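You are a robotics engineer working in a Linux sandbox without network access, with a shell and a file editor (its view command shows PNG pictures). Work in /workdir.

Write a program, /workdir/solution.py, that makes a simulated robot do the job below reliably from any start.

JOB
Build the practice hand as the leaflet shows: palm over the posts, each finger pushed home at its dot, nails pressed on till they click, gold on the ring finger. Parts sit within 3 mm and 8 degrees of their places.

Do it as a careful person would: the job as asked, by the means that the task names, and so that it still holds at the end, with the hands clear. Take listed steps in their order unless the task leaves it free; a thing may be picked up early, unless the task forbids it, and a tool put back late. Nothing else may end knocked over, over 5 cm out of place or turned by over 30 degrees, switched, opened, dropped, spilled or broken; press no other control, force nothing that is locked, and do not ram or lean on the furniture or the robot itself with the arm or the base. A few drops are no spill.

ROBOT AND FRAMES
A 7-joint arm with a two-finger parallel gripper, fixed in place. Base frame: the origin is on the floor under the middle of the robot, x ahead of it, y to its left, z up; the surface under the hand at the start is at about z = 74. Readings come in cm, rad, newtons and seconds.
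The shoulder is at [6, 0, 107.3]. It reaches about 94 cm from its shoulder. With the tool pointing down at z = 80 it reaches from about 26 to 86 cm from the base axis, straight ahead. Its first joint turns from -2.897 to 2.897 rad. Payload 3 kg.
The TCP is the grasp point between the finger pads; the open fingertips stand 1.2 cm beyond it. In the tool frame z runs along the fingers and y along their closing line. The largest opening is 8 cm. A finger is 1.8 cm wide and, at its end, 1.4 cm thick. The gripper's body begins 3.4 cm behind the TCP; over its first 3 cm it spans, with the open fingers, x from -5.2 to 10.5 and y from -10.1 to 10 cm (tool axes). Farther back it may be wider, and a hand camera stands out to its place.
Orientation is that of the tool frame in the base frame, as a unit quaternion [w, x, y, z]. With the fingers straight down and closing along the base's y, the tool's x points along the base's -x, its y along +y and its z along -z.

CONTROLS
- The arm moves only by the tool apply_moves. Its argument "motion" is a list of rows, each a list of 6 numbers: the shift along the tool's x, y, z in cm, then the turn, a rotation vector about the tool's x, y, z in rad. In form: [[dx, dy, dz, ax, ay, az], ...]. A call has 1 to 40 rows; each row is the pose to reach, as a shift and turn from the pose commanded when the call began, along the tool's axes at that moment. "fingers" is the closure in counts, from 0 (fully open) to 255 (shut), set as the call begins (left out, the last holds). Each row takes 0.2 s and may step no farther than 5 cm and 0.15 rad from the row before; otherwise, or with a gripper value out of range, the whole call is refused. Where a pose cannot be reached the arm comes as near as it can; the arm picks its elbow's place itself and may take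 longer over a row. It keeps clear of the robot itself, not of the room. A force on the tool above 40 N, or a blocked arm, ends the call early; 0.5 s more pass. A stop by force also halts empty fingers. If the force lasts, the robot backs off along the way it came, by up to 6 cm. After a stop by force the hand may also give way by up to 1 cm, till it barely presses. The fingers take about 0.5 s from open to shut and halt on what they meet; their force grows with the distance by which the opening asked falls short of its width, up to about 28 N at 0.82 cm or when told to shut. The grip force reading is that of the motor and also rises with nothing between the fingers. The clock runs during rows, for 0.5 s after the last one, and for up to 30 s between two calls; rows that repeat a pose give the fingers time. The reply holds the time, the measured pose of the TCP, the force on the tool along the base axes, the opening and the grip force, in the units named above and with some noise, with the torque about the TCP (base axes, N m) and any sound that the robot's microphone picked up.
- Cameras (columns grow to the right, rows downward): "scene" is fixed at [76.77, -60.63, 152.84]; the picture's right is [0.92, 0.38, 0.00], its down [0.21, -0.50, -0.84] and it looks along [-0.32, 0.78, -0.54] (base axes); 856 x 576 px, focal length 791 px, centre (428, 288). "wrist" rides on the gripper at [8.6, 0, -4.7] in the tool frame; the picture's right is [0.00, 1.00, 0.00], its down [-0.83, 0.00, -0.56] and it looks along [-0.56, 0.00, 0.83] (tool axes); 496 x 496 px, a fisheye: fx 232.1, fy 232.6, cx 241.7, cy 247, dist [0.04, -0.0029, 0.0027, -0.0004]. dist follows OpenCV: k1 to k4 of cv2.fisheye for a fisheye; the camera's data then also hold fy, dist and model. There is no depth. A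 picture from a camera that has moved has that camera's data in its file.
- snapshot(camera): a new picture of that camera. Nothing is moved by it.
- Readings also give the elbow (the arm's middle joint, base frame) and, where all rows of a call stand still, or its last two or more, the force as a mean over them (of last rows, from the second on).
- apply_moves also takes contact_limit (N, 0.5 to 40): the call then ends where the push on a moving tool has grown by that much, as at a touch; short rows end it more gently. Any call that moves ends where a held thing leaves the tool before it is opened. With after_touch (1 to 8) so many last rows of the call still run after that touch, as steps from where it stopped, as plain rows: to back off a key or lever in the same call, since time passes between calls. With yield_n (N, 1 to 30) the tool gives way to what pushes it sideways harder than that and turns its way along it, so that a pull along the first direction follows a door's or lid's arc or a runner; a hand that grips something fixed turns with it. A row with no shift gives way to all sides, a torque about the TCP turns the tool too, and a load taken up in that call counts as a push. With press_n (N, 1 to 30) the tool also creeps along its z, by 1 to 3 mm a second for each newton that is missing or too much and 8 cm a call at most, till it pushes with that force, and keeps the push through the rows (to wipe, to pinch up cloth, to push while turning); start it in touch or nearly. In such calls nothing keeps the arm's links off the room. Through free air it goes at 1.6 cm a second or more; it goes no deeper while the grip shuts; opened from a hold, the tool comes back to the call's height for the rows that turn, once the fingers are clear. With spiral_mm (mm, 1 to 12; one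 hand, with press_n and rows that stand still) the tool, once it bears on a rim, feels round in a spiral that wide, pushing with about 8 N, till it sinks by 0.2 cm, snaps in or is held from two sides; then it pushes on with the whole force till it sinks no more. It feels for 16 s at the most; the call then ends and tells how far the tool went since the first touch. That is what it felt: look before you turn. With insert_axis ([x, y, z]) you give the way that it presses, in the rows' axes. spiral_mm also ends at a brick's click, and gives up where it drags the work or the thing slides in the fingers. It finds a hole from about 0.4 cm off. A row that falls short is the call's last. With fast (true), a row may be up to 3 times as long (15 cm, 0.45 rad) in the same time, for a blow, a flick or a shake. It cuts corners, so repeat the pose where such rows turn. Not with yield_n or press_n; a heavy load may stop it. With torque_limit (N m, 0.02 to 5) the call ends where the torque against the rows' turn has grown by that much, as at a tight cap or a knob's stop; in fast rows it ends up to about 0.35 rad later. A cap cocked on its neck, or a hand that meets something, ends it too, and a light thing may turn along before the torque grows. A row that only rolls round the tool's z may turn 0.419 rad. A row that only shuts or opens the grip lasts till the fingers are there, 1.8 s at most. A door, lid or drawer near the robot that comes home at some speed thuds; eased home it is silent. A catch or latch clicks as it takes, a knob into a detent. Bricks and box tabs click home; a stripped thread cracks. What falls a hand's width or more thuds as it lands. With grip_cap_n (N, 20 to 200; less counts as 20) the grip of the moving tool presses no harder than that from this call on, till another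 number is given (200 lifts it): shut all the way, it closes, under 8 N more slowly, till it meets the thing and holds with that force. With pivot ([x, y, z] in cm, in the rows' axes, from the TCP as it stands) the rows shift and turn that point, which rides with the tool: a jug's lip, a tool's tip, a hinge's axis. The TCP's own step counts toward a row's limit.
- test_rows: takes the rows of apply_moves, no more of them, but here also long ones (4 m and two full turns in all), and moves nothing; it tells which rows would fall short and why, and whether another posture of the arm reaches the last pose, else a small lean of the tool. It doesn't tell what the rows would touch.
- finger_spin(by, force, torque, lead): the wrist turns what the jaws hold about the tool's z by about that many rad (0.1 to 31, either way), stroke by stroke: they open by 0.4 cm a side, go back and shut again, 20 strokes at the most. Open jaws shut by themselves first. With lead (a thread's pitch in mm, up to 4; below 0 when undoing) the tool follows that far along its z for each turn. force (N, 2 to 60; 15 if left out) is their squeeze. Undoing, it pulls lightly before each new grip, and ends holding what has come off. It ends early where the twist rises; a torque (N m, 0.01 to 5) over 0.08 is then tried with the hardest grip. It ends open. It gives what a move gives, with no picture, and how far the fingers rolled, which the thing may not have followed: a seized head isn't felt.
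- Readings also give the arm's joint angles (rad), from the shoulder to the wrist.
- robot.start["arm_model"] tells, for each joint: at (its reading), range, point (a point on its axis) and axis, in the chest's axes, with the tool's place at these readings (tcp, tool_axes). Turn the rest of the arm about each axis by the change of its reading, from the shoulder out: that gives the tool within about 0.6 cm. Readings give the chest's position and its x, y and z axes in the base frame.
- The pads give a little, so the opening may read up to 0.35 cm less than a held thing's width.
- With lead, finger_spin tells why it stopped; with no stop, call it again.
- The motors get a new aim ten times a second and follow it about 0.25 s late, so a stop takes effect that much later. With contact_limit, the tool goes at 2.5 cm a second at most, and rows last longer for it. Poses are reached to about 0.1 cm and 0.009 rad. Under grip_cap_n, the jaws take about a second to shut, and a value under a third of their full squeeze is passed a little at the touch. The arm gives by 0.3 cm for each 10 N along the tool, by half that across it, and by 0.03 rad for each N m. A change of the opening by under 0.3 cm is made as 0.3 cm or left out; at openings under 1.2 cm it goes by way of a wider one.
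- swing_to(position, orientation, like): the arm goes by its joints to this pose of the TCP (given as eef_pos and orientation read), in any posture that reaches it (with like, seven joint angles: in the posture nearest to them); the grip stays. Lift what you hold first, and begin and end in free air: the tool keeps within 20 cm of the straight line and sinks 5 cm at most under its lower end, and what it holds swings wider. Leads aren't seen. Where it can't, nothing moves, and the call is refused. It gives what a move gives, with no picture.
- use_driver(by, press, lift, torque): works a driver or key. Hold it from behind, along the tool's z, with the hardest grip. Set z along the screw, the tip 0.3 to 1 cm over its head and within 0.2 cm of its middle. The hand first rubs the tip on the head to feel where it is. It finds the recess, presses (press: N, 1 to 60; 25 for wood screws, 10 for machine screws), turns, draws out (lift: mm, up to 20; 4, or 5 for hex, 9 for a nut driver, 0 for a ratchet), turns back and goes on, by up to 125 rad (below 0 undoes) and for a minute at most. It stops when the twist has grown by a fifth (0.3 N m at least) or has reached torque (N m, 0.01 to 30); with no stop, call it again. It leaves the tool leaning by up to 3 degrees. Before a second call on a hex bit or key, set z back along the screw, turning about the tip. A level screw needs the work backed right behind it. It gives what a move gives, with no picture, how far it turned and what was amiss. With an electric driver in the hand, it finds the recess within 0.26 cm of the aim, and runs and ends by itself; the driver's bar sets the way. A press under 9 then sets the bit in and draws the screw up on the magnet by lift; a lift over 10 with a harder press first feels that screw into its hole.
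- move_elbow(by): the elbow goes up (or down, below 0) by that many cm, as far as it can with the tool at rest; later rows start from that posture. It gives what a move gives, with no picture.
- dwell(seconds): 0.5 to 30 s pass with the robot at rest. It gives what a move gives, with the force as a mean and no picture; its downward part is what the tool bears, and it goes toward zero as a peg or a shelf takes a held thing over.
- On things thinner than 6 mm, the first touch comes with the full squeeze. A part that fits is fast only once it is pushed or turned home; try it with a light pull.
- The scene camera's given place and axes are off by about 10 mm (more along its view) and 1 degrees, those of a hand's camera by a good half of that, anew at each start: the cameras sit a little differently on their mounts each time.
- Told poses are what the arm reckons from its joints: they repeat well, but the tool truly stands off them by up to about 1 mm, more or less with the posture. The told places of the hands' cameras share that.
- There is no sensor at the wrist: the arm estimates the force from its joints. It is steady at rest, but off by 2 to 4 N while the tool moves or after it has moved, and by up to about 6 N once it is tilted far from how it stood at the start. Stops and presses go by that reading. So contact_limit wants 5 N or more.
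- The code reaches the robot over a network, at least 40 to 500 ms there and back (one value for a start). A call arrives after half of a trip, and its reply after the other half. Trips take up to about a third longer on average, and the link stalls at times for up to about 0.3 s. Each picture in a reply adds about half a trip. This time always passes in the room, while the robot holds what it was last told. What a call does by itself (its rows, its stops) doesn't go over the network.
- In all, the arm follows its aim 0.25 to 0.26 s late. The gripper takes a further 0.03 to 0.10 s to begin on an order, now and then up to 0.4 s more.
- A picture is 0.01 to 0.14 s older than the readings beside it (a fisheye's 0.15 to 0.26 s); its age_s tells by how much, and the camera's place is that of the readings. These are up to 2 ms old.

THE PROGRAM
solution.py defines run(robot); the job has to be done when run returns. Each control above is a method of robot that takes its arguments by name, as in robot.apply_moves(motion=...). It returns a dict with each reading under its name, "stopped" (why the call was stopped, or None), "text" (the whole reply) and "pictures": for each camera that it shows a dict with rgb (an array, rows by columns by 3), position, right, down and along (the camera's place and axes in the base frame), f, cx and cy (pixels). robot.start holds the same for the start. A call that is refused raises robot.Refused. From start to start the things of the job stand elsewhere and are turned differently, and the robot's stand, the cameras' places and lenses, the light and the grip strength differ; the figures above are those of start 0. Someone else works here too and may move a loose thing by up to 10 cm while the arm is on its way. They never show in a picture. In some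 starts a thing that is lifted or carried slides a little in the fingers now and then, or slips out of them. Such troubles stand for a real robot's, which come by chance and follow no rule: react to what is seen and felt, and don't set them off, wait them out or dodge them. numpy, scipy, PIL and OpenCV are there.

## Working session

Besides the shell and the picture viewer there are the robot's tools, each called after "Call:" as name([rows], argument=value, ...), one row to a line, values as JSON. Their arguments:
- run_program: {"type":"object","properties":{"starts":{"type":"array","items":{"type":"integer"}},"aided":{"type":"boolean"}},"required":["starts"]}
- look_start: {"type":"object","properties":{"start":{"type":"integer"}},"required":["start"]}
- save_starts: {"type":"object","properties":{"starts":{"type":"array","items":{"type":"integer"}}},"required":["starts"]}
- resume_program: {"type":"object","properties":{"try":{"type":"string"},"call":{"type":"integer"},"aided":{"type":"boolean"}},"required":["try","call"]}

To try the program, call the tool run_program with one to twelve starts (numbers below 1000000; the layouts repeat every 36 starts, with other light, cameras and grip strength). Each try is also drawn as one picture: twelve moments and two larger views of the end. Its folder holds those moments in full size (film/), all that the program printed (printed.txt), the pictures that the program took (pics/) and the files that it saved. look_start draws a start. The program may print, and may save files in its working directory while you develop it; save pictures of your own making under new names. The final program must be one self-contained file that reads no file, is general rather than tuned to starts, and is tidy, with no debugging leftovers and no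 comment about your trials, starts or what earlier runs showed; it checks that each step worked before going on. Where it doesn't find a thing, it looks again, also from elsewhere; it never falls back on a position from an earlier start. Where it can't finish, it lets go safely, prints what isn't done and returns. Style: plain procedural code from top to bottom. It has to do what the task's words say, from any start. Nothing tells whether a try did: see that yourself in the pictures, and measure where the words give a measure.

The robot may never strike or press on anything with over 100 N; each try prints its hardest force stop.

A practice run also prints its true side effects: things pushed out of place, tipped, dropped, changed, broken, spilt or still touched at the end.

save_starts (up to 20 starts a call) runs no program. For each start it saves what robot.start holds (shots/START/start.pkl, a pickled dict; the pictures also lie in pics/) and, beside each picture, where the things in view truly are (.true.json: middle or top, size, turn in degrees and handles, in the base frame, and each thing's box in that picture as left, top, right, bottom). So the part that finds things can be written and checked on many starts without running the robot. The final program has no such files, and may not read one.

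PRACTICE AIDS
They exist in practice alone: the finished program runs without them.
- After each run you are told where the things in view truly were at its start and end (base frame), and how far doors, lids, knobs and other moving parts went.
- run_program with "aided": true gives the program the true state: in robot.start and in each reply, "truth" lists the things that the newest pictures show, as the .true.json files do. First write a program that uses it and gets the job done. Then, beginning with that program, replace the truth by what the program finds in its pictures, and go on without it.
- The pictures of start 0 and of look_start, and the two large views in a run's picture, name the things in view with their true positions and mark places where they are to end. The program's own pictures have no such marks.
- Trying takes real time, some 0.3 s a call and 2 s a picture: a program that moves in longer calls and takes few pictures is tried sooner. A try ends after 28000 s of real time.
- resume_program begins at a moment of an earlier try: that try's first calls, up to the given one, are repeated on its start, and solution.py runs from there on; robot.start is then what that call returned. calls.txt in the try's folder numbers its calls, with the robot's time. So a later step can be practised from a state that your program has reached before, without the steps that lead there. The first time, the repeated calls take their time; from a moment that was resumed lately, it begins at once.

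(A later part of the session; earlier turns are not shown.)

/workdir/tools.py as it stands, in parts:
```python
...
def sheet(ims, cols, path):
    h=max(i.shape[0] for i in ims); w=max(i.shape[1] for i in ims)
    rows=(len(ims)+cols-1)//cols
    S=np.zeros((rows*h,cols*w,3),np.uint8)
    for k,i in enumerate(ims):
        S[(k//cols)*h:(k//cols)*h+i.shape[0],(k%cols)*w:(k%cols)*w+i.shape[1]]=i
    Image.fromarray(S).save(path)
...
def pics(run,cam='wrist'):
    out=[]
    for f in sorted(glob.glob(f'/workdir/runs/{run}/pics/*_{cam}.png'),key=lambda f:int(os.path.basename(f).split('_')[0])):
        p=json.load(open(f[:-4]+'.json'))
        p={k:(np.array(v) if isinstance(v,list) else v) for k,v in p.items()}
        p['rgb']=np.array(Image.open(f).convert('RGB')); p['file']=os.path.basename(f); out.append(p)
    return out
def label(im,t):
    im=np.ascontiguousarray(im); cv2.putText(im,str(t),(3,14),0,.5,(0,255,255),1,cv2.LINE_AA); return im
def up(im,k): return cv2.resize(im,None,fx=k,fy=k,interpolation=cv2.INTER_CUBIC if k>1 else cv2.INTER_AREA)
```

Call:
run_program(starts=[36,37,47,56,61,65], aided=true)

```text
start 36: the program ran to its end; ended at 33 s after 22 calls; force stops 0; side effects: none; picture: runs/015_start36/film.png
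truly, at the start (base frame, cm): practice stand middle [35.7, 43.9, 76.2], turned -52.0 degrees; practice palm middle [51.4, 21.8, 75.9], turned 162.0 degrees; practice ring finger middle [11.5, 71.2, 75.4], turned -40.0 degrees; practice thumb middle [14.9, 68.1, 75.4], turned -47.0 degrees; practice middle finger middle [17.9, 65.3, 75.4], turned -43.0 degrees; practice little finger middle [21.0, 62.5, 75.4], turned -38.0 degrees; practice index finger middle [24.4, 59.4, 75.4], turned -45.0 degrees; practice nail middle [56.8, 10.0, 76.0], turned -32.0 degrees; practice nail middle [58.7, 13.1, 76.0], turned -32.0 degrees; practice nail middle [60.6, 16.1, 76.0], turned -32.0 degrees; practice nail middle [62.6, 19.2, 76.0], turned -32.0 degrees; practice nail middle [64.5, 22.2, 76.0], turned -32.0 degrees; finger board middle [17.9, 65.3, 74.3], turned -43.0 degrees
truly, at the end (base frame, cm): practice stand middle [35.7, 43.9, 76.2], turned -52.0 degrees; practice palm middle [51.4, 21.8, 75.9], turned 162.0 degrees; practice ring finger middle [11.5, 71.2, 75.4], turned -40.0 degrees; practice thumb middle [14.9, 68.1, 75.4], turned -47.0 degrees; practice middle finger middle [17.9, 65.3, 75.4], turned -43.0 degrees; practice little finger middle [21.0, 62.5, 75.4], turned -38.0 degrees; practice index finger middle [24.4, 59.4, 75.4], turned -45.0 degrees; practice nail middle [56.8, 10.0, 76.0], turned -32.0 degrees; practice nail middle [58.7, 13.1, 76.0], turned -32.0 degrees; practice nail middle [60.6, 16.1, 76.0], turned -32.0 degrees; practice nail middle [62.6, 19.2, 76.0], turned -32.0 degrees; practice nail middle [64.5, 22.2, 76.0], turned -32.0 degrees; practice hand leaflet middle [53.3, 67.6, 87.3], turned -37.0 degrees; finger board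 middle [17.9, 65.3, 74.3], turned -43.0 degrees; palm board middle [54.8, 20.4, 75.0], turned -32.0 degrees
Stopped because the palm is not to be found. Not done: the palm, the ring finger, the middle finger, the little finger, the index finger, the thumb finger, the nail of the thumb finger, the nail of the index finger, the nail of the middle finger, the nail of the ring finger, the nail of the little finger, the last check of the thumb finger, the last check of the index finger, the last check of the middle finger, the last check of the ring finger, the last check of the little finger.
calls 22 pics 10 sim None real 62

start 37: the program ran to its end; ended at 841 s after 520 calls; force stops 0; side effects: none; picture: runs/015_start37/film.png
truly, at the start (base frame, cm): practice stand middle [53.2, 45.1, 76.2], turned -53.0 degrees; practice palm middle [75.6, 27.8, 75.9], turned -48.0 degrees; practice ring finger middle [24.9, 69.7, 75.4], turned -31.0 degrees; practice thumb middle [28.7, 67.1, 75.4], turned -38.0 degrees; practice middle finger middle [32.2, 64.8, 75.4], turned -34.0 degrees; practice little finger middle [35.6, 62.5, 75.4], turned -29.0 degrees; practice index finger middle [41.7, 61.6, 75.4], turned -16.0 degrees; practice nail middle [76.6, 15.2, 76.0], turned -48.0 degrees; practice nail middle [79.3, 17.6, 76.0], turned -48.0 degrees; practice nail middle [81.9, 20.0, 76.0], turned -48.0 degrees; practice nail middle [84.6, 22.5, 76.0], turned -48.0 degrees; practice nail middle [87.3, 24.9, 76.0], turned -48.0 degrees; finger board middle [32.2, 64.8, 74.3], turned -34.0 degrees
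truly, at the end (base frame, cm): practice stand middle [53.2, 45.2, 76.2], turned -53.0 degrees; practice palm middle [56.1, 47.1, 76.7], turned -53.0 degrees; practice ring finger middle [46.4, 43.5, 76.1], turned -60.0 degrees; practice thumb middle [57.2, 40.0, 76.1], turned 6.0 degrees; practice middle finger middle [47.9, 40.5, 76.1], turned -45.0 degrees; practice little finger middle [46.4, 47.1, 76.1], turned -77.0 degrees; practice index finger middle [50.8, 39.1, 76.1], turned -30.0 degrees; practice nail middle [57.4, 37.6, 76.6], turned 5.0 degrees; practice nail middle [49.2, 36.3, 76.6], turned -30.0 degrees; practice nail middle [45.2, 37.8, 76.6], turned -45.0 degrees; practice nail middle [43.4, 41.8, 76.6], turned -61.0 degrees; practice nail middle [43.8, 46.5, 76.6], turned -78.0 degrees; practice hand leaflet middle [67.2, 71.8, 87.3], turned -49.0 degrees; finger board middle [32.2, 64.8, 74.3], turned -34.0 degrees; palm board middle [77.4, 25.8, 75.0], turned -48.0 degrees
The hand is built.
calls 520 pics 125 sim None real 2036

start 47: the program ran to its end; ended at 942 s after 648 calls; force stops 0; side effects: none; picture: runs/015_start47/film.png
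truly, at the start (base frame, cm): practice stand middle [44.2, 51.3, 76.2], turned -45.0 degrees; practice palm middle [62.0, 35.1, 75.9], turned 148.0 degrees; practice ring finger middle [21.6, 82.2, 75.4], turned -44.0 degrees; practice thumb middle [24.7, 78.8, 75.4], turned -51.0 degrees; practice middle finger middle [27.5, 75.8, 75.4], turned -47.0 degrees; practice little finger middle [30.3, 72.8, 75.4], turned -42.0 degrees; practice index finger middle [34.8, 66.0, 75.3], turned -21.0 degrees; practice nail middle [62.6, 21.4, 76.0], turned -53.0 degrees; practice nail middle [65.4, 23.5, 76.0], turned -53.0 degrees; practice nail middle [68.3, 25.7, 76.0], turned -53.0 degrees; practice nail middle [71.1, 27.9, 76.0], turned -53.0 degrees; practice nail middle [74.0, 30.1, 76.0], turned -53.0 degrees; palm board middle [64.3, 31.8, 75.0], turned -53.0 degrees
truly, at the end (base frame, cm): practice stand middle [44.3, 51.2, 76.2], turned -45.0 degrees; practice palm middle [46.9, 53.5, 76.7], turned -44.0 degrees; practice ring finger middle [38.0, 48.4, 76.1], turned -51.0 degrees; practice thumb middle [49.1, 46.7, 76.1], turned 15.0 degrees; practice middle finger middle [39.9, 45.6, 76.1], turned -35.0 degrees; practice little finger middle [37.4, 51.7, 76.1], turned -65.0 degrees; practice index finger middle [43.0, 44.6, 76.1], turned -21.0 degrees; practice nail middle [49.8, 44.4, 76.6], turned 14.0 degrees; practice nail middle [41.8, 41.6, 76.6], turned -25.0 degrees; practice nail middle [37.7, 42.5, 76.6], turned -35.0 degrees; practice nail middle [35.3, 46.2, 76.6], turned -50.0 degrees; practice nail middle [35.0, 50.5, 76.6], turned -65.0 degrees; practice hand leaflet middle [58.4, 72.5, 87.3], turned -46.0 degrees; finger board middle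 [27.3, 76.1, 74.3], turned -47.0 degrees; palm board middle [64.3, 31.8, 75.0], turned -52.0 degrees
The hand is built.
calls 648 pics 154 sim None real 2482

start 56: the program ran to its end; ended at 312 s after 187 calls; force stops 0; side effects: none; picture: runs/015_start56/film.png
truly, at the start (base frame, cm): practice stand middle [34.4, 51.9, 76.2], turned -48.0 degrees; practice palm middle [51.3, 35.2, 75.9], turned -51.0 degrees; practice ring finger middle [10.0, 84.5, 75.4], turned -46.0 degrees; practice thumb middle [13.0, 81.0, 75.4], turned -53.0 degrees; practice middle finger middle [15.8, 77.9, 75.4], turned -49.0 degrees; practice little finger middle [18.5, 74.8, 75.4], turned -44.0 degrees; practice index finger middle [23.6, 70.4, 75.4], turned 166.0 degrees; practice nail middle [51.4, 22.6, 76.0], turned -51.0 degrees; practice nail middle [54.2, 24.9, 76.0], turned -51.0 degrees; practice nail middle [57.0, 27.1, 76.0], turned -51.0 degrees; practice nail middle [59.8, 29.4, 76.0], turned -51.0 degrees; practice nail middle [62.7, 31.6, 76.0], turned -51.0 degrees
truly, at the end (base frame, cm): practice stand middle [34.4, 51.9, 76.2], turned -48.0 degrees; practice palm middle [36.9, 54.1, 76.7], turned -48.0 degrees; practice ring finger middle [10.3, 83.7, 75.4], turned -24.0 degrees; practice thumb middle [13.6, 82.5, 75.4], turned -53.0 degrees; practice middle finger middle [15.7, 78.0, 75.4], turned -49.0 degrees; practice little finger middle [18.4, 74.9, 75.4], turned -44.0 degrees; practice index finger middle [23.5, 70.4, 75.4], turned 166.0 degrees; practice nail middle [51.4, 22.6, 76.0], turned -51.0 degrees; practice nail middle [54.2, 24.9, 76.0], turned -51.0 degrees; practice nail middle [57.0, 27.1, 76.0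], turned -51.0 degrees; practice nail middle [59.8, 29.4, 76.0], turned -51.0 degrees; practice nail middle [62.7, 31.6, 76.0], turned -51.0 degrees; practice hand leaflet middle [54.3, 70.1, 87.3], turned -43.0 degrees; palm board middle [53.0, 33.1, 75.0], turned -51.0 degrees; finger board middle [15.6, 78.0, 74.3], turned -49.0 degrees
Stopped because the jaws met something on the way down to the ring. Not done: the ring finger, the middle finger, the little finger, the index finger, the thumb finger, the nail of the thumb finger, the nail of the index finger, the nail of the middle finger, the nail of the ring finger, the nail of the little finger, the last check of the thumb finger, the last check of the index finger, the last check of the middle finger, the last check of the ring finger, the last check of the little finger.
calls 187 pics 63 sim None real 594

start 61: the program ran to its end; ended at 142 s after 61 calls; force stops 0; side effects: none; picture: runs/015_start61/film.png
truly, at the start (base frame, cm): practice stand middle [54.7, 45.2, 76.2], turned -52.0 degrees; practice palm middle [75.8, 29.0, 75.9], turned -38.0 degrees; practice ring finger middle [30.5, 74.4, 75.4], turned -25.0 degrees; practice thumb middle [34.5, 72.2, 75.4], turned -32.0 degrees; practice middle finger middle [38.2, 70.2, 75.4], turned -28.0 degrees; practice little finger middle [41.8, 68.3, 75.4], turned -23.0 degrees; practice index finger middle [45.8, 65.2, 75.4], turned -4.0 degrees; practice nail middle [78.9, 16.8, 76.0], turned -38.0 degrees; practice nail middle [81.1, 19.7, 76.0], turned -38.0 degrees; practice nail middle [83.3, 22.5, 76.0], turned -38.0 degrees; practice nail middle [85.6, 25.4, 76.0], turned -38.0 degrees; practice nail middle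 [87.8, 28.2, 76.0], turned -38.0 degrees
truly, at the end (base frame, cm): practice stand middle [54.7, 45.2, 76.2], turned -52.0 degrees; practice palm middle [75.8, 29.0, 75.9], turned -38.0 degrees; practice ring finger middle [30.5, 74.4, 75.4], turned -25.0 degrees; practice thumb middle [34.5, 72.2, 75.4], turned -32.0 degrees; practice middle finger middle [38.2, 70.2, 75.4], turned -28.0 degrees; practice little finger middle [41.8, 68.3, 75.4], turned -23.0 degrees; practice index finger middle [45.8, 65.2, 75.4], turned -4.0 degrees; practice nail middle [78.9, 16.8, 76.0], turned -38.0 degrees; practice nail middle [81.1, 19.7, 76.0], turned -38.0 degrees; practice nail middle [83.3, 22.5, 76.0], turned -38.0 degrees; practice nail middle [85.6, 25.4, 76.0], turned -38.0 degrees; practice nail middle [87.8, 28.2, 76.0], turned -38.0 degrees
Stopped because the arm did not get where it was sent (out of reach). Not done: the palm, the ring finger, the middle finger, the little finger, the index finger, the thumb finger, the nail of the thumb finger, the nail of the index finger, the nail of the middle finger, the nail of the ring finger, the nail of the little finger, the last check of the thumb finger, the last check of the index finger, the last check of the middle finger, the last check of the ring finger, the last check of the little finger.
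calls 61 pics 27 sim None real 234

start 65: the program ran to its end; ended at 915 s after 603 calls; force stops 0; side effects: none; picture: runs/015_start65/film.png
truly, at the start (base frame, cm): practice stand middle [58.0, 48.9, 76.2], turned -38.0 degrees; practice palm middle [76.2, 31.9, 75.9], turned -49.0 degrees; practice ring finger middle [30.1, 75.4, 75.4], turned -54.0 degrees; practice thumb middle [32.6, 71.5, 75.4], turned -61.0 degrees; practice middle finger middle [34.9, 68.0, 75.4], turned -57.0 degrees; practice little finger middle [37.1, 64.5, 75.4], turned -52.0 degrees; practice index finger middle [39.6, 60.7, 75.4], turned -59.0 degrees; practice nail middle [76.9, 19.3, 76.0], turned -49.0 degrees; practice nail middle [79.6, 21.7, 76.0], turned -49.0 degrees; practice nail middle [82.3, 24.0, 76.0], turned -49.0 degrees; practice nail middle [85.0, 26.4, 76.0], turned -49.0 degrees; practice nail middle [87.8, 28.8, 76.0], turned -49.0 degrees
truly, at the end (base frame, cm): practice stand middle [58.0, 48.9, 76.2], turned -38.0 degrees; practice palm middle [60.3, 51.6, 76.7], turned -38.0 degrees; practice ring finger middle [51.9, 45.6, 76.1], turned -46.0 degrees; practice thumb middle [63.2, 45.0, 76.1], turned 20.0 degrees; practice middle finger middle [54.1, 43.0, 76.1], turned -30.0 degrees; practice little finger middle [51.0, 48.9, 76.1], turned -61.0 degrees; practice index finger middle [57.4, 42.4, 76.1], turned -15.0 degrees; practice nail middle [64.1, 42.8, 76.6], turned 22.0 degrees; practice nail middle [56.5, 39.3, 76.6], turned -15.0 degrees; practice nail middle [52.1, 39.7, 76.6], turned -30.0 degrees; practice nail middle [49.4, 43.2, 76.6], turned -46.0 degrees; practice nail middle [48.6, 47.6, 76.6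], turned -62.0 degrees; practice hand leaflet middle [80.5, 66.6, 87.3], turned -47.0 degrees; palm board middle [78.0, 29.9, 75.0], turned -49.0 degrees; finger board middle [34.8, 68.0, 74.3], turned -57.0 degrees
The hand is built.
calls 603 pics 150 sim None real 2253
```

```bash
cd /workdir; ls runs/015_start36; cut -c1-170 runs/015_start36/log.txt | head -30; echo ------; cut -c1-170 runs/015_start61/log.txt | tail -32 | cut -c1-150
```

```text
calls.txt
film
film.png
log.txt
pics
printed.txt
solution.py
stand 0.7 (34.98 44.47 75.30 | 38.1) err (-0.22 0.89 0.00 | 0.1)
stand 0.8 (35.87 44.19 75.30 | 37.9) err (0.31 0.13 -0.00 | -0.1)
   search palm 0.82 (51.65 16.64 74.60 | -109.2)
   inspect palm 0.82 (51.85 16.58 74.60 | -108.4)
   inspect palm 0.75 (51.61 16.48 74.60 | -109.3)
   loose fit 0.56 (51.96 16.93 73.95 | -108.0 lean -0.3 -1.2)
   inspected palm 0.54 (51.99 16.96 73.95 | -108.1) err (-0.32 0.85 -0.65 | -0.1)
   search palm 0.86 (51.69 16.61 74.60 | -109.2)
   inspect palm 0.83 (51.80 16.56 74.60 | -108.7)
   inspect palm 0.74 (51.52 16.41 74.60 | -109.3)
   loose fit 0.46 (52.06 16.86 74.00 | -108.4 lean 3.9 -0.1)
   inspected palm 0.46 (52.06 16.86 74.00 | -108.4 lean 3.9 -0.1) err (-0.26 0.96 -0.60 | -0.4 lean 3.9 -0.1)
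   search palm 0.85 (51.69 16.61 74.60 | -109.1)
Stopped because the palm is not to be found. Not done: the palm, the ring finger, the middle finger, the little finger, the index finger, the thumb finger, the nail of th
TRUE palm (-12.60 -31.91 -0.70 | -146.0)
TRUE ring (-0.16 33.79 -0.70 | 19.5) nail (20.89 -36.67 -0.50 | 27.5)
TRUE middle (9.93 27.16 -0.70 | 1.5) nail (8.59 -37.65 -0.50 | 12.5)
TRUE little (-3.03 18.34 -0.70 | 37.0) nail (31.08 -31.44 -0.50 | 43.0)
TRUE index (14.49 18.41 -0.70 | -15.5) nail (-2.13 -34.44 -0.50 | -2.5)
TRUE thumb (32.22 20.74 -0.70 | -54.5) nail (-17.51 -22.83 -0.50 | -39.5)
calls 22 pics 10 sim None real 62
------
   search palm 0.0 (-38.72 66.28 74.60 | -0.0)
   search palm 0.0 (2.59 78.02 74.60 | -0.0)
   search palm 0.0 (-29.26 47.66 74.60 | -0.0)
   search palm 0.0 (-9.13 61.33 74.60 | -0.0)
   search palm 0.0 (13.13 104.64 74.60 | -0.0)
Trying again: the arm did not get where it was sent (out of reach)
   search palm 0.0 (-4.04 96.57 74.60 | -0.0)
   search palm 0.0 (-47.47 55.17 74.60 | -0.0)
   search palm 0.0 (-21.55 74.36 75.30 | -0.0)
   search palm 0.0 (-38.72 66.28 74.60 | -0.0)
   search palm 0.0 (2.59 78.02 74.60 | -0.0)
   search palm 0.0 (-29.26 47.66 74.60 | -0.0)
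   search palm 0.0 (-9.13 61.33 74.60 | -0.0)
   search palm 0.0 (13.13 104.64 74.60 | -0.0)
Trying again: the arm did not get where it was sent (out of reach)
   search palm 0.0 (-4.04 96.57 74.60 | -0.0)
   search palm 0.0 (-47.47 55.17 74.60 | -0.0)
   search palm 0.0 (-21.55 74.36 75.30 | -0.0)
   search palm 0.0 (-38.72 66.28 74.60 | -0.0)
   search palm 0.0 (2.59 78.02 74.60 | -0.0)
   search palm 0.0 (-29.26 47.66 74.60 | -0.0)
   search palm 0.0 (-9.13 61.33 74.60 | -0.0)
   search palm 0.0 (13.13 104.64 74.60 | -0.0)
Trying again: the arm did not get where it was sent (out of reach)
Stopped because the arm did not get where it was sent (out of reach). Not done: the palm, the ring finger, the middle finger, the little finger, the i
TRUE palm (2.87 -24.62 -0.70 | 14.0)
TRUE ring (0.80 35.43 -0.70 | 34.5) nail (16.71 -38.54 -0.50 | 21.5)
TRUE middle (13.41 28.76 -0.70 | 16.5) nail (7.68 -37.63 -0.50 | 6.5)
TRUE little (-0.13 22.22 -0.70 | 52.0) nail (27.82 -34.53 -0.50 | 37.0)
TRUE index (19.59 18.54 -0.70 | 25.5) nail (-3.01 -34.19 -0.50 | -8.5)
TRUE thumb (34.92 19.78 -0.70 | -39.5) nail (-21.01 -20.00 -0.50 | -45.5)
calls 61 pics 27 sim None real 234
```

```bash
cd /workdir && awk '/===== the ring/,0' runs/015_start56/log.txt | cut -c1-170 | head -36; for s in 37 47 65; do echo == $s; grep -E "Trying|TRUE|left the" runs/015_start$s/log.txt | cut -c1-150; done
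```

```text
===== the ring finger 58 100.4
   inspect ring 0.87 (12.82 87.21 74.60 | 44.6)
   inspect ring 0.93 (12.69 87.30 74.60 | 46.2)
   loose fit 0.96 (12.76 87.06 74.75 | 43.9 lean 0.0 -0.5)
   inspected ring 0.98 (12.75 87.06 74.73 | 44.1) err (-0.03 -0.07 0.13 | 0.1)
   plan ring cost 5.2 turn 0 (-5.86 -0.24 1.79 | 3.0 lean 11.0 -15.2) 0
   confirm ring 1.0 (0.07 0.06 0.00 | 0.1)
   gripped ring 1.48 (0.01 0.03 -0.04 | -0.4 lean 0.3 -0.1)
      #68 {} [10.68, 78.08, 80.1] F [1.3, 0.0, -1.0] w 0.0 row 6: the held thing left the tool; the 
Trying again: the arm did not get where it was sent (stopped in row 6: the held thing left the tool; the commanded pose is now the measured one)
   inspect ring 0.0 (14.85 82.24 74.60 | 42.6 lean -0.1 -0.2)
   search ring 0.86 (11.89 87.20 74.60 | 67.2)
   inspect ring 0.84 (11.94 87.18 74.60 | 65.7)
   inspect ring 0.89 (11.77 87.25 74.60 | 67.7)
   loose fit 0.98 (11.86 87.08 74.73 | 65.9 lean 0.0 -0.2)
   inspected ring 0.96 (11.85 87.07 74.73 | 65.9) err (-0.07 -0.05 0.13 | -0.1)
   plan ring cost 2.4 turn 0 (-5.87 0.00 1.72 | -0.0 lean 0.0 -15.0) 0
   confirm ring 1.0 (0.01 -0.00 0.00 | 0.1)
      #82 {'contact_limit': 8} [9.46, 81.82, 77.34] F [1.4, 0.1, 0.7] w 3.01 row 7: changed by as much as was asked;  
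      #83 {'contact_limit': 8} [9.48, 81.86, 77.33] F [0.2, 1.2, 0.4] w 3.01 row 4: changed by as much as was asked;  
Trying again: the jaws met something on the way down to the ring
   inspect ring 0.89 (11.93 87.15 74.73 | 65.2)
   inspect ring 0.91 (11.85 87.19 74.73 | 67.1)
   loose fit 0.98 (11.88 87.10 74.75 | 65.8 lean 0.0 -0.4)
   inspected ring 0.96 (11.87 87.09 74.74 | 65.9) err (-0.05 -0.06 0.14 | -0.1)
   plan ring cost 2.4 turn 0 (-5.87 0.00 1.72 | -0.0 lean 0.0 -15.0) 0
   confirm ring 1.0 (-0.05 0.05 0.00 | 0.3)
      #92 {'contact_limit': 8} [9.44, 81.8, 77.36] F [0.4, -0.7, 0.2] w 3.04 row 6: changed by as much as was asked;  
      #93 {'contact_limit': 8} [9.49, 81.83, 77.36] F [0.6, -0.7, 0.8] w 3.05 row 3: changed by as much as was asked;  
Trying again: the jaws met something on the way down to the ring
   inspect ring 0.9 (11.93 87.19 74.70 | 65.2)
   inspect ring 0.94 (11.83 87.20 74.70 | 67.1)
   loose fit 0.98 (11.88 87.10 74.75 | 65.8 lean 0.0 -0.5)
   inspected ring 0.98 (11.87 87.08 74.73 | 65.8) err (-0.05 -0.06 0.13 | -0.2)
   plan ring cost 2.4 turn 0 (-5.87 0.00 1.72 | -0.0 lean 0.0 -15.0) 0
   confirm ring 1.0 (-0.01 0.03 0.00 | 0.2)
== 37
TRUE palm (0.11 -0.21 0.00 | -0.0)
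TRUE ring (0.08 -0.14 0.00 | 0.5) nail (0.11 -0.15 0.10 | -0.5)
TRUE middle (0.07 -0.17 0.00 | 0.5) nail (0.09 -0.20 0.10 | 0.5)
TRUE little (0.21 0.06 0.00 | -1.0) nail (0.23 0.08 0.10 | -2.0)
TRUE index (0.09 -0.08 0.00 | 0.5) nail (0.10 -0.12 0.10 | 0.5)
TRUE thumb (-0.10 -0.11 0.00 | -0.5) nail (-0.12 -0.05 0.10 | -1.5)
== 47
Trying again: the little is not where it was
Trying again: the little is not where it was
Trying again: the jaws met something on the way down to the ring
TRUE palm (0.09 -0.11 0.00 | 1.0)
TRUE ring (0.13 -0.40 0.00 | 1.5) nail (0.13 -0.47 0.10 | 2.5)
TRUE middle (0.02 -0.45 0.00 | 2.5) nail (0.06 -0.57 0.10 | 2.5)
TRUE little (0.14 -0.38 0.00 | 3.0) nail (0.15 -0.57 0.10 | 3.0)
TRUE index (-0.03 -0.38 0.00 | 1.5) nail (-0.02 -0.45 0.10 | -2.5)
TRUE thumb (-0.04 -0.25 0.00 | 0.5) nail (-0.06 -0.35 0.10 | -0.5)
== 65
Trying again: the ring is not where it was
Trying again: the jaws did not get the red nail 1
TRUE palm (0.19 -0.13 0.00 | 0.0)
TRUE ring (0.17 -0.09 0.00 | -0.5) nail (0.18 -0.05 0.10 | -0.5)
TRUE middle (0.08 -0.17 0.00 | 0.5) nail (0.06 -0.12 0.10 | 0.5)
TRUE little (0.23 -0.04 0.00 | -0.0) nail (0.18 -0.02 0.10 | -1.0)
TRUE index (0.14 -0.21 0.00 | 0.5) nail (0.15 -0.17 0.10 | 0.5)
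TRUE thumb (-0.02 -0.13 0.00 | -1.5) nail (-0.01 -0.16 0.10 | 0.5)
```

```bash
cd /workdir && grep -v "feel\|search\|inspect \|loose fit" runs/015_start47/log.txt | cut -c1-125 | sed -n 1,200p
```

```text
stand 0.88 (44.25 51.81 75.30 | 44.5) err (0.40 0.32 0.00 | -0.5)
stand 0.8 (44.07 52.00 75.30 | 44.8) err (0.40 0.58 0.00 | -0.2)
   inspected palm 0.93 (61.34 31.10 74.23 | -122.3) err (-1.01 0.36 -0.37 | -0.3)
calib 0 0.94 0.97 (61.20 31.22 74.14 | -122.3 lean -0.9 0.0)
calib 0 0.96 0.97 (61.27 31.08 73.98 | -122.4 lean -0.3 -0.5)
calib 0 0.98 0.97 (61.33 31.11 74.15 | -122.3 lean -0.7 -1.0)
calib 0 0.97 0.98 (61.29 31.18 74.18 | -122.2 lean -0.4 0.1)
calib -60 0.98 1.0 (61.65 29.99 74.24 | -122.3 lean 0.3 -0.3)
calib 0 0.8 0.97 (61.14 31.14 74.40 | -122.6 lean -1.0 -0.4)
calib 60 0.95 0.97 (60.14 31.47 74.30 | -122.3 lean -0.8 -0.8)
calib 120 0.95 0.99 (59.32 30.62 74.34 | -122.4 lean -0.1 -0.7)
mount [-0.14  -0.846 -0.807  0.001 -0.01   0.009] rms [0.2  0.27 0.32 0.36 0.22 0.52 0.14 0.21]
===== the palm 38 62.3
   inspected palm 0.97 (60.40 30.35 74.50 | -123.1) err (0.12 -0.04 -0.10 | -1.1)
   stand by palm 0.24 (-1.18 -1.30 0.00 | 6.5)
posts 0.8 0.54 (49.09 57.73 75.30 | 45.5) err (-0.08 -0.15 0.00 | 0.5)
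   plan palm cost 5.3 turn 0 (-1.20 0.00 2.30 | 180.0 lean 0.0 3.0) 0
   confirm palm 0.84 (0.09 0.12 0.00 | 0.2)
   gripped palm 5.18 (-0.01 0.05 0.04 | -0.1 lean 0.1 0.0)
   in hand palm 0.8 (-0.02 0.10 -0.01 | -0.6 lean -0.3 -0.1)
      #58 {'contact_limit': 8} [48.35, 56.91, 80.12] F [0.0, -0.4, -2.6] w 5.18 row 11: changed by as much as was asked; 
      #59 {'contact_limit': 8} [48.35, 56.86, 80.12] F [0.5, 0.4, -2.0] w 5.18 row 5: changed by as much as was asked;  
   in hand palm 0.82 (0.01 0.00 0.00 | -0.0 lean 0.1 -0.1)
      #63 {'contact_limit': 8} [48.35, 56.85, 79.51] F [0.5, -1.7, -1.3] w 5.18 row 15: changed by as much as was asked; 
      #65 {'contact_limit': 6} [48.34, 56.81, 78.23] F [0.6, -0.9, -1.1] w 5.18 row 4: changed by as much as was asked;  
      #66 {'contact_limit': 5} [48.35, 56.84, 77.37] F [0.2, -2.0, -0.8] w 5.18 row 14: changed by as much as was asked; 
   set down palm (0.03 0.02 -0.19 | -0.0 lean -0.2 -0.0)
   inspected palm 0.94 (49.24 57.50 75.14 | 45.5) err (-0.03 -0.04 -0.16 | -0.5)
   stand by palm 0.77 (0.10 0.15 0.00 | -1.3)
===== the ring finger 73 122.1
   inspected ring 0.79 (24.16 84.80 74.63 | 45.0) err (-0.14 -0.04 0.03 | -1.0)
   plan ring cost 3.5 turn 0 (-5.87 0.00 1.72 | -0.0 lean 0.0 -15.0) 0
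   confirm ring 0.54 (-0.39 0.37 0.00 | 4.6)
   gripped ring 1.44 (0.07 0.01 0.03 | -0.2 lean 0.2 -0.2)
      #85 {'contact_limit': 5} [33.75, 45.13, 76.98] F [1.9, -0.5, 0.3] w 1.44 row 7: changed by as much as was asked;  
      #86 {'contact_limit': 5} [33.75, 45.11, 77.0] F [2.3, -0.4, -0.3] w 1.44 row 3: changed by as much as was asked;  
   set down ring (0.01 0.00 0.16 | -0.0 lean 0.1 0.2)
   hand 0.66 0.91 (49.22 57.38 75.13 | 45.5) err (-0.13 -0.11 -0.17 | -0.5)
   finger ring 0.97 1.0 (-2.94 0.01 0.09 | -0.4)
   confirm ring 1.0 (-0.04 -0.12 0.00 | 0.2)
   gripped ring 1.44 (-0.03 0.03 0.00 | 0.1 lean 0.1 -0.2)
   pushed ring -0.01 (0.16 0.02 0.06 | 0.1 lean -0.2 -0.2) [0.3, -1.4, 0.3]
   hand 0.75 0.76 (49.28 57.55 75.18 | 45.6) err (-0.04 -0.10 -0.12 | -0.4)
   finger ring 0.96 1.0 (0.04 -0.03 0.04 | 0.1)
===== the middle finger 105 174.3
   inspected middle 0.95 (30.57 78.59 74.31 | 42.5) err (0.01 -0.05 -0.29 | -0.5)
   plan middle cost 0.6 turn 0 (-4.56 0.00 1.63 | -0.0 lean 0.0 -6.0) 0
   confirm middle 1.0 (-0.06 -0.10 0.00 | 0.4)
   gripped middle 1.51 (-0.02 0.01 0.00 | 0.1 lean -0.1 -0.3)
      #118 {'contact_limit': 5} [37.64, 42.79, 76.54] F [0.6, -1.5, 1.5] w 1.51 row 3: changed by as much as was asked;  
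   set down middle (-0.06 0.02 -0.25 | 0.1 lean -0.2 -0.2)
   hand 0.8 0.96 (49.38 57.52 75.14 | 45.6) err (0.01 -0.20 -0.16 | -0.4)
   finger middle 0.93 1.0 (-3.10 0.02 0.07 | -0.4)
   confirm middle 0.96 (-0.04 -0.04 0.00 | 0.5)
   gripped middle 1.48 (-0.00 0.05 -0.01 | 0.2 lean -0.2 0.1)
      #131 {'contact_limit': 6} [37.5, 42.43, 76.64] F [1.0, -0.5, 0.7] w 1.48 row 11: changed by as much as was asked; 
   pushed middle 0.08 (0.06 0.04 0.01 | 0.0 lean 0.2 0.2) [-0.4, -4.3, 1.7]
   hand 0.72 0.74 (49.32 57.55 75.15 | 46.0) err (-0.07 -0.14 -0.15 | -1.0)
   finger middle 0.98 1.0 (0.05 0.00 0.03 | -0.5)
===== the little finger 138 227.2
   inspected little 0.92 (32.25 75.08 74.61 | 46.3) err (-0.06 -0.08 0.01 | -0.7)
   plan little cost 0.0 turn 0 (-3.28 0.00 1.55 | -0.0) 0
   confirm little 0.0 (-0.27 -0.09 0.00 | 1.9)
Trying again: the little is not where it was
   inspected little 0.92 (32.17 75.12 74.60 | 46.6) err (-0.09 0.01 -0.00 | -0.4)
   plan little cost 0.0 turn 0 (-3.28 0.00 1.55 | -0.0) 0
   confirm little 0.62 (-0.45 -0.11 0.00 | 2.8)
Trying again: the little is not where it was
   inspected little 0.9 (32.21 75.11 74.58 | 46.6) err (-0.07 -0.03 -0.02 | -0.4)
   plan little cost 0.0 turn 0 (-3.28 0.00 1.55 | -0.0) 0
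   confirm little 0.55 (-0.28 -0.17 0.00 | -0.5)
   gripped little 1.37 (-0.00 -0.00 0.03 | 0.2 lean -0.2 -0.1)
      #164 {'contact_limit': 5} [34.2, 50.37, 76.72] F [-0.3, -0.6, 2.0] w 1.37 row 10: changed by as much as was asked; 
      #165 {'contact_limit': 5} [34.31, 50.26, 76.74] F [0.2, -1.2, 1.0] w 1.37 row 4: changed by as much as was asked;  
   set down little (-0.02 -0.03 0.07 | 0.1 lean -0.1 -0.1)
   hand 0.66 0.85 (49.24 57.50 75.12 | 45.9) err (-0.15 -0.12 -0.18 | -1.1)
   finger little 0.96 0.96 (-3.00 -0.10 0.09 | -0.6)
   confirm little 0.96 (-0.01 -0.04 0.00 | 0.1)
   gripped little 1.33 (0.01 0.01 0.03 | 0.3 lean -0.1 -0.0)
   pushed little 0.1 (0.05 0.02 0.04 | -0.0 lean 0.1 -0.0) [-4.7, -1.8, 1.8]
   hand 0.82 0.76 (49.17 57.62 75.27 | 46.2) err (-0.12 0.02 -0.03 | -0.8)
   finger little 0.88 0.97 (0.08 -0.08 0.04 | -0.6)
===== the index finger 184 297.5
   inspected index 0.76 (36.13 69.19 74.52 | 65.3) err (-0.14 -0.23 0.62 | -3.7)
   plan index cost 0.0 turn 0 (-3.84 0.00 1.55 | -0.0) 0
   confirm index 0.55 (-0.29 -0.02 0.00 | 2.1)
   gripped index 1.51 (-0.01 -0.01 0.01 | 0.2 lean 0.1 -0.1)
      #196 {'contact_limit': 5} [41.67, 41.44, 77.24] F [-0.8, -1.5, 0.4] w 1.51 row 3: changed by as much as was asked;  
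   set down index (-0.01 0.04 0.42 | -0.2 lean 0.2 0.1)
   inspected index 0.97 (43.17 45.05 75.25 | 67.3) err (-0.11 -0.09 -0.05 | -0.7)
   plan index cost 0.0 turn 0 (-3.84 0.00 1.55 | -0.0) 0
   confirm index 0.71 (-0.01 -0.05 0.00 | 0.4)
   gripped index 1.48 (0.04 -0.06 -0.03 | -0.0 lean 0.3 -0.2)
      #210 {'contact_limit': 5} [41.74, 41.38, 76.71] F [1.6, -0.4, 1.2] w 1.48 row 11: changed by as much as was asked; 
   set down index (0.02 -0.04 -0.13 | 0.1 lean -0.3 -0.2)
   hand 0.95 0.83 (49.44 57.39 75.27 | 45.8) err (-0.10 -0.33 -0.03 | -1.2)
   finger index 0.93 0.76 (-2.94 0.04 0.05 | -0.5)
   confirm index 0.68 (-0.13 0.21 0.00 | 2.2)
   gripped index 1.48 (-0.01 -0.04 -0.00 | 0.1 lean -0.1 -0.1)
   pushed index 0.04 (0.11 0.00 -0.05 | -0.1 lean 0.2 0.0) [-2.2, -4.6, -0.9]
   hand 0.91 0.73 (49.37 57.61 75.19 | 46.1) err (0.01 -0.13 -0.11 | -0.9)
   finger index 0.95 0.91 (0.02 -0.02 0.08 | 0.1)
===== the thumb finger 229 368.3
   inspected thumb 0.91 (26.61 80.60 74.66 | 37.6) err (-0.04 -0.04 0.06 | -0.4)
   plan thumb cost 1.4 turn 0 (-3.62 0.00 1.69 | -0.0 lean 0.0 -12.0) 0
   confirm thumb 0.63 (-0.33 0.19 0.00 | 3.4)
   gripped thumb 1.66 (-0.02 -0.00 0.02 | 0.0 lean 0.3 -0.4)
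      #241 {'contact_limit': 5} [50.34, 42.76, 77.01] F [-0.2, -0.5, 0.5] w 1.66 row 9: changed by as much as was asked;  
      #242 {'contact_limit': 5} [50.32, 42.72, 76.98] F [0.7, -0.1, 0.0] w 1.66 row 5: changed by as much as was asked;  
   set down thumb (-0.05 -0.01 0.11 | 0.1 lean -0.1 0.1)
   hand 0.6 0.76 (49.28 57.74 75.10 | 46.3) err (0.04 0.02 -0.20 | -0.7)
   finger thumb 0.98 0.97 (-3.15 -0.06 0.24 | -0.2)
   confirm thumb 0.7 (-0.23 0.06 0.00 | 1.1)
   gripped thumb 1.66 (-0.05 0.02 0.04 | 0.0 lean 0.2 0.0)
      #255 {'contact_limit': 6} [50.07, 43.57, 76.6] F [0.2, -1.3, 2.6] w 1.66 row 2: changed by as much as was asked;  
   pushed thumb 2.02 (-1.87 -0.04 0.09 | -0.2 lean -0.1 -0.1) [0.2, -1.3, 2.6]
   hand 0.75 0.75 (49.56 57.52 75.21 | 45.5) err (0.08 -0.34 -0.09 | -1.5)
   finger thumb 0.98 0.86 (-2.36 0.06 0.22 | 1.0)
   confirm thumb 0.59 (-0.24 -0.21 0.00 | -2.6)
   gripped thumb 1.66 (0.00 0.01 0.06 | -0.2 lean -0.2 0.1)
      #269 {'contact_limit': 6} [49.98, 43.65, 76.72] F [-0.5, -2.4, 2.5] w 1.66 row 7: changed by as much as was asked;  
      #270 {'contact_limit': 6} [49.87, 44.02, 76.7] F [0.2, -0.5, 0.9] w 1.66 row 7: changed by as much as was asked;  
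      #271 {'contact_limit': 6} [49.91, 43.97, 76.68] F [-0.7, -2.5, 3.0] w 1.66 row 1: changed by as much as was asked;  
   pushed thumb 1.3 (-1.15 0.07 0.09 | -0.1 lean 0.2 -0.0) [-0.7, -2.5, 3.0]
   hand 0.6 0.89 (49.34 57.70 75.12 | 46.0) err (0.06 -0.05 -0.18 | -1.0)
   finger thumb 0.97 0.97 (-2.63 -0.17 0.13 | -1.0)
   confirm thumb 0.93 (-0.20 0.02 0.00 | 1.0)
   gripped thumb 1.66 (-0.05 -0.03 0.03 | 0.1 lean 0.1 0.2)
      #285 {'contact_limit': 6} [49.58, 45.3, 76.54] F [1.7, -1.1, 0.1] w 1.66 row 22: changed by as much as was asked; 
   pushed thumb 0.18 (-0.04 -0.01 -0.02 | 0.1 lean 0.0 0.3) [1.7, -1.1, 0.1]
   hand 0.77 0.72 (49.39 57.66 75.09 | 45.9) err (0.04 -0.03 -0.21 | -0.1)
   finger thumb 0.98 0.89 (-0.07 -0.01 0.24 | -0.0)
===== the nail of the thumb finger 291 462.7
   hand 0.77 0.83 (49.32 57.69 75.03 | 45.8) err (0.02 0.04 -0.27 | -0.2)
   finger thumb 0.98 0.97 (-0.08 -0.04 0.17 | 0.3)
   inspected red nail 1 0.97 (62.95 21.64 76.02 | 37.9) err (-0.17 -0.02 0.02 | 0.9)
   plan red nail 1 cost 0.0 turn 0 (-0.20 0.00 1.03 | -0.0) 0
   confirm red nail 1 0.97 (-0.13 -0.03 0.00 | 0.6)
   gripped red nail 1 1.22 (-0.00 -0.01 0.06 | -0.0 lean 0.0 -0.1)
   hole 1.0 (0.01 -0.08 0.00 | -0.0)
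   pin 0 0 (0.05 0.01 0.30 | 0.0 lean 0.1 -0.1)
   hand 0.64 0.84 (49.34 57.62 75.14 | 45.5) err (-0.02 -0.02 -0.16 | -0.5)
   nail on red nail 1 0.85 0.69 (0.06 -0.11 0.32 | -0.8)
      #336 {} [49.73, 44.83, 78.17] F [0.0, -2.0, 16.1] w 0.0 None snap
   hand 0.61 0.76 (49.35 57.62 75.16 | 45.5) err (-0.01 -0.17 -0.14 | -0.5)
   nail on red nail 1 0.86 0.69 (0.05 -0.08 0.25 | -1.6)
===== the nail of the index finger 342 532.3
   hand 0.89 0.72 (49.37 57.55 75.16 | 45.6) err (-0.05 -0.23 -0.14 | -0.4)
   finger index 0.95 0.82 (0.01 0.01 0.09 | 1.5)
   inspected red nail 2 0.97 (65.77 23.79 76.26 | 37.6) err (-0.13 0.01 0.26 | 0.6)
   plan red nail 2 cost 0.0 turn 0 (-0.20 0.00 1.03 | -0.0) 0
   confirm red nail 2 0.76 (-0.30 -0.01 0.00 | 2.1)
   gripped red nail 2 1.26 (0.02 0.01 0.02 | -0.1 lean 0.0 -0.1)
   hole 1.0 (-0.03 -0.08 0.00 | -0.0)
   pin 0 0 (0.01 -0.01 0.37 | 0.0 lean 0.1 -0.3)
   pin 0.17 0.0 (0.23 0.03 0.79 | 0.0 lean 0.1 -0.3)
   pin 0.09 0.15 (0.09 0.14 0.72 | 0.0 lean 0.1 -0.3)
   pin -0.08 0.15 (-0.06 0.16 0.32 | 0.0 lean 0.1 -0.3)
   hand 0.91 0.89 (49.38 57.52 75.21 | 45.6) err (-0.14 -0.19 -0.09 | -0.4)
   nail on red nail 2 0.88 0.63 (0.01 0.06 0.27 | -2.9)
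      #408 {} [41.91, 42.0, 78.2] F [-1.4, 0.1, 26.5] w 0.0 None snap
   hand 0.87 0.89 (49.38 57.51 75.22 | 45.5) err (-0.14 -0.20 -0.08 | -0.5)
   nail on red nail 2 0.88 0.64 (0.00 0.01 0.17 | -2.9)
===== the nail of the middle finger 414 625.8
   hand 0.77 0.7 (49.33 57.69 75.02 | 45.7) err (-0.04 -0.04 -0.28 | -0.3)
   finger middle 0.88 1.0 (-0.06 -0.01 0.09 | 0.1)
   inspected red nail 3 0.99 (68.67 25.98 76.10 | 37.3) err (-0.13 0.00 0.10 | 0.3)
   plan red nail 3 cost 0.0 turn 0 (-0.20 0.00 1.03 | -0.0) 0
   confirm red nail 3 0.83 (-0.19 -0.01 0.00 | 1.9)
   gripped red nail 3 1.22 (-0.01 -0.05 -0.02 | -0.1 lean -0.1 -0.0)
   hole 1.0 (0.10 -0.12 0.00 | -0.0)
   pin 0 0 (0.03 -0.01 0.76 | -0.3 lean -0.1 -0.2)
   pin 0.17 0.0 (0.20 0.01 0.73 | -0.3 lean -0.1 -0.1)
   pin 0.09 0.15 (0.05 0.13 0.66 | -0.2 lean -0.1 -0.1)
   pin -0.08 0.15 (-0.09 0.20 0.70 | -0.2 lean 0.0 -0.3)
   pin -0.17 0.0 (-0.17 0.03 0.29 | -0.2 lean -0.1 -0.2)
   hand 0.74 0.92 (49.33 57.50 75.21 | 45.6) err (-0.18 -0.17 -0.09 | -0.4)
   nail on red nail 3 0.86 0.76 (0.02 0.12 0.44 | -1.6)
      #477 {} [37.74, 42.95, 78.16] F [0.9, -2.4, 19.9] w 0.0 None snap
   hand 0.69 0.91 (49.33 57.50 75.24 | 45.6) err (-0.18 -0.17 -0.06 | -0.4)
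   nail on red nail 3 0.86 0.71 (0.12 0.15 0.37 | -1.8)
===== the nail of the ring finger 483 714.6
   hand 0.7 0.73 (49.28 57.55 75.24 | 45.7) err (-0.19 -0.10 -0.06 | -0.3)
   finger ring 0.86 0.9 (0.01 0.02 0.05 | 3.9)
   confirm ring 0.96 (-0.12 -0.01 0.00 | 0.6)
      #491 {'contact_limit': 8} [36.23, 46.45, 77.77] F [0.8, -1.3, 0.1] w 2.23 row 5: changed by as much as was asked;  
      #492 {'contact_limit': 8} [36.21, 46.45, 77.76] F [0.8, -1.7, -0.5] w 2.23 row 2: changed by as much as was asked;  
Trying again: the jaws met something on the way down to the ring
   hand 0.73 0.81 (49.33 57.60 75.12 | 45.6) err (-0.12 -0.10 -0.18 | -0.4)
   finger ring 0.86 1.0 (-0.05 0.02 0.05 | 4.0)
   confirm ring 1.0 (-0.07 -0.04 0.00 | 0.5)
   gripped ring 1.44 (-0.01 0.04 0.02 | -0.1 lean -0.0 0.4)
   pushed ring 0.03 (0.01 0.01 -0.03 | -0.2 lean -0.1 0.4) [-2.6, -3.9, 0.9]
   hand 0.76 0.78 (49.21 57.64 75.23 | 46.1) err (-0.14 -0.07 -0.07 | -0.9)
   finger ring 0.91 1.0 (0.05 -0.01 0.05 | -1.3)
   inspected gold nail 0.85 (71.57 28.22 75.91 | 38.7) err (-0.11 0.04 -0.09 | 1.7)
   plan gold nail cost 0.0 turn 0 (-0.20 0.00 1.03 | -0.0) 0
   confirm gold nail 0.88 (-0.21 -0.00 0.00 | 0.6)
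   gripped gold nail 1.22 (-0.08 -0.01 -0.02 | 0.0 lean -0.1 -0.1)
   hole 1.0 (-0.06 -0.13 0.00 | -0.0)
```

```bash
cd /workdir && head -12 runs/015_start61/log.txt | cut -c1-150; cat > t15.py <<'E'
from tools import *
P=pics('015_start61')
sheet([up(label(p['rgb'].copy(),p['file']),0.8) for p in P[:3]],3,'tmp/a.png')
E
python3 t15.py
```

```text
stand 0.49 (-23.94 77.75 75.30 | 134.7) err (-41.93 74.07 0.00 | 96.7)
stand 0.56 (-29.31 77.25 75.30 | 133.6) err (-46.47 76.98 -0.00 | 95.6)
   search palm 0.0 (-4.04 96.57 74.60 | -0.0)
   search palm 0.0 (-47.47 55.17 74.60 | -0.0)
   search palm 0.0 (-21.55 74.36 75.30 | -0.0)
   search palm 0.0 (-38.72 66.28 74.60 | -0.0)
   search palm 0.0 (2.59 78.02 74.60 | -0.0)
   search palm 0.0 (-29.26 47.66 74.60 | -0.0)
   search palm 0.0 (-9.13 61.33 74.60 | -0.0)
   search palm 0.0 (13.13 104.64 74.60 | -0.0)
Trying again: the arm did not get where it was sent (out of reach)
   search palm 0.0 (-4.04 96.57 74.60 | -0.0)
```

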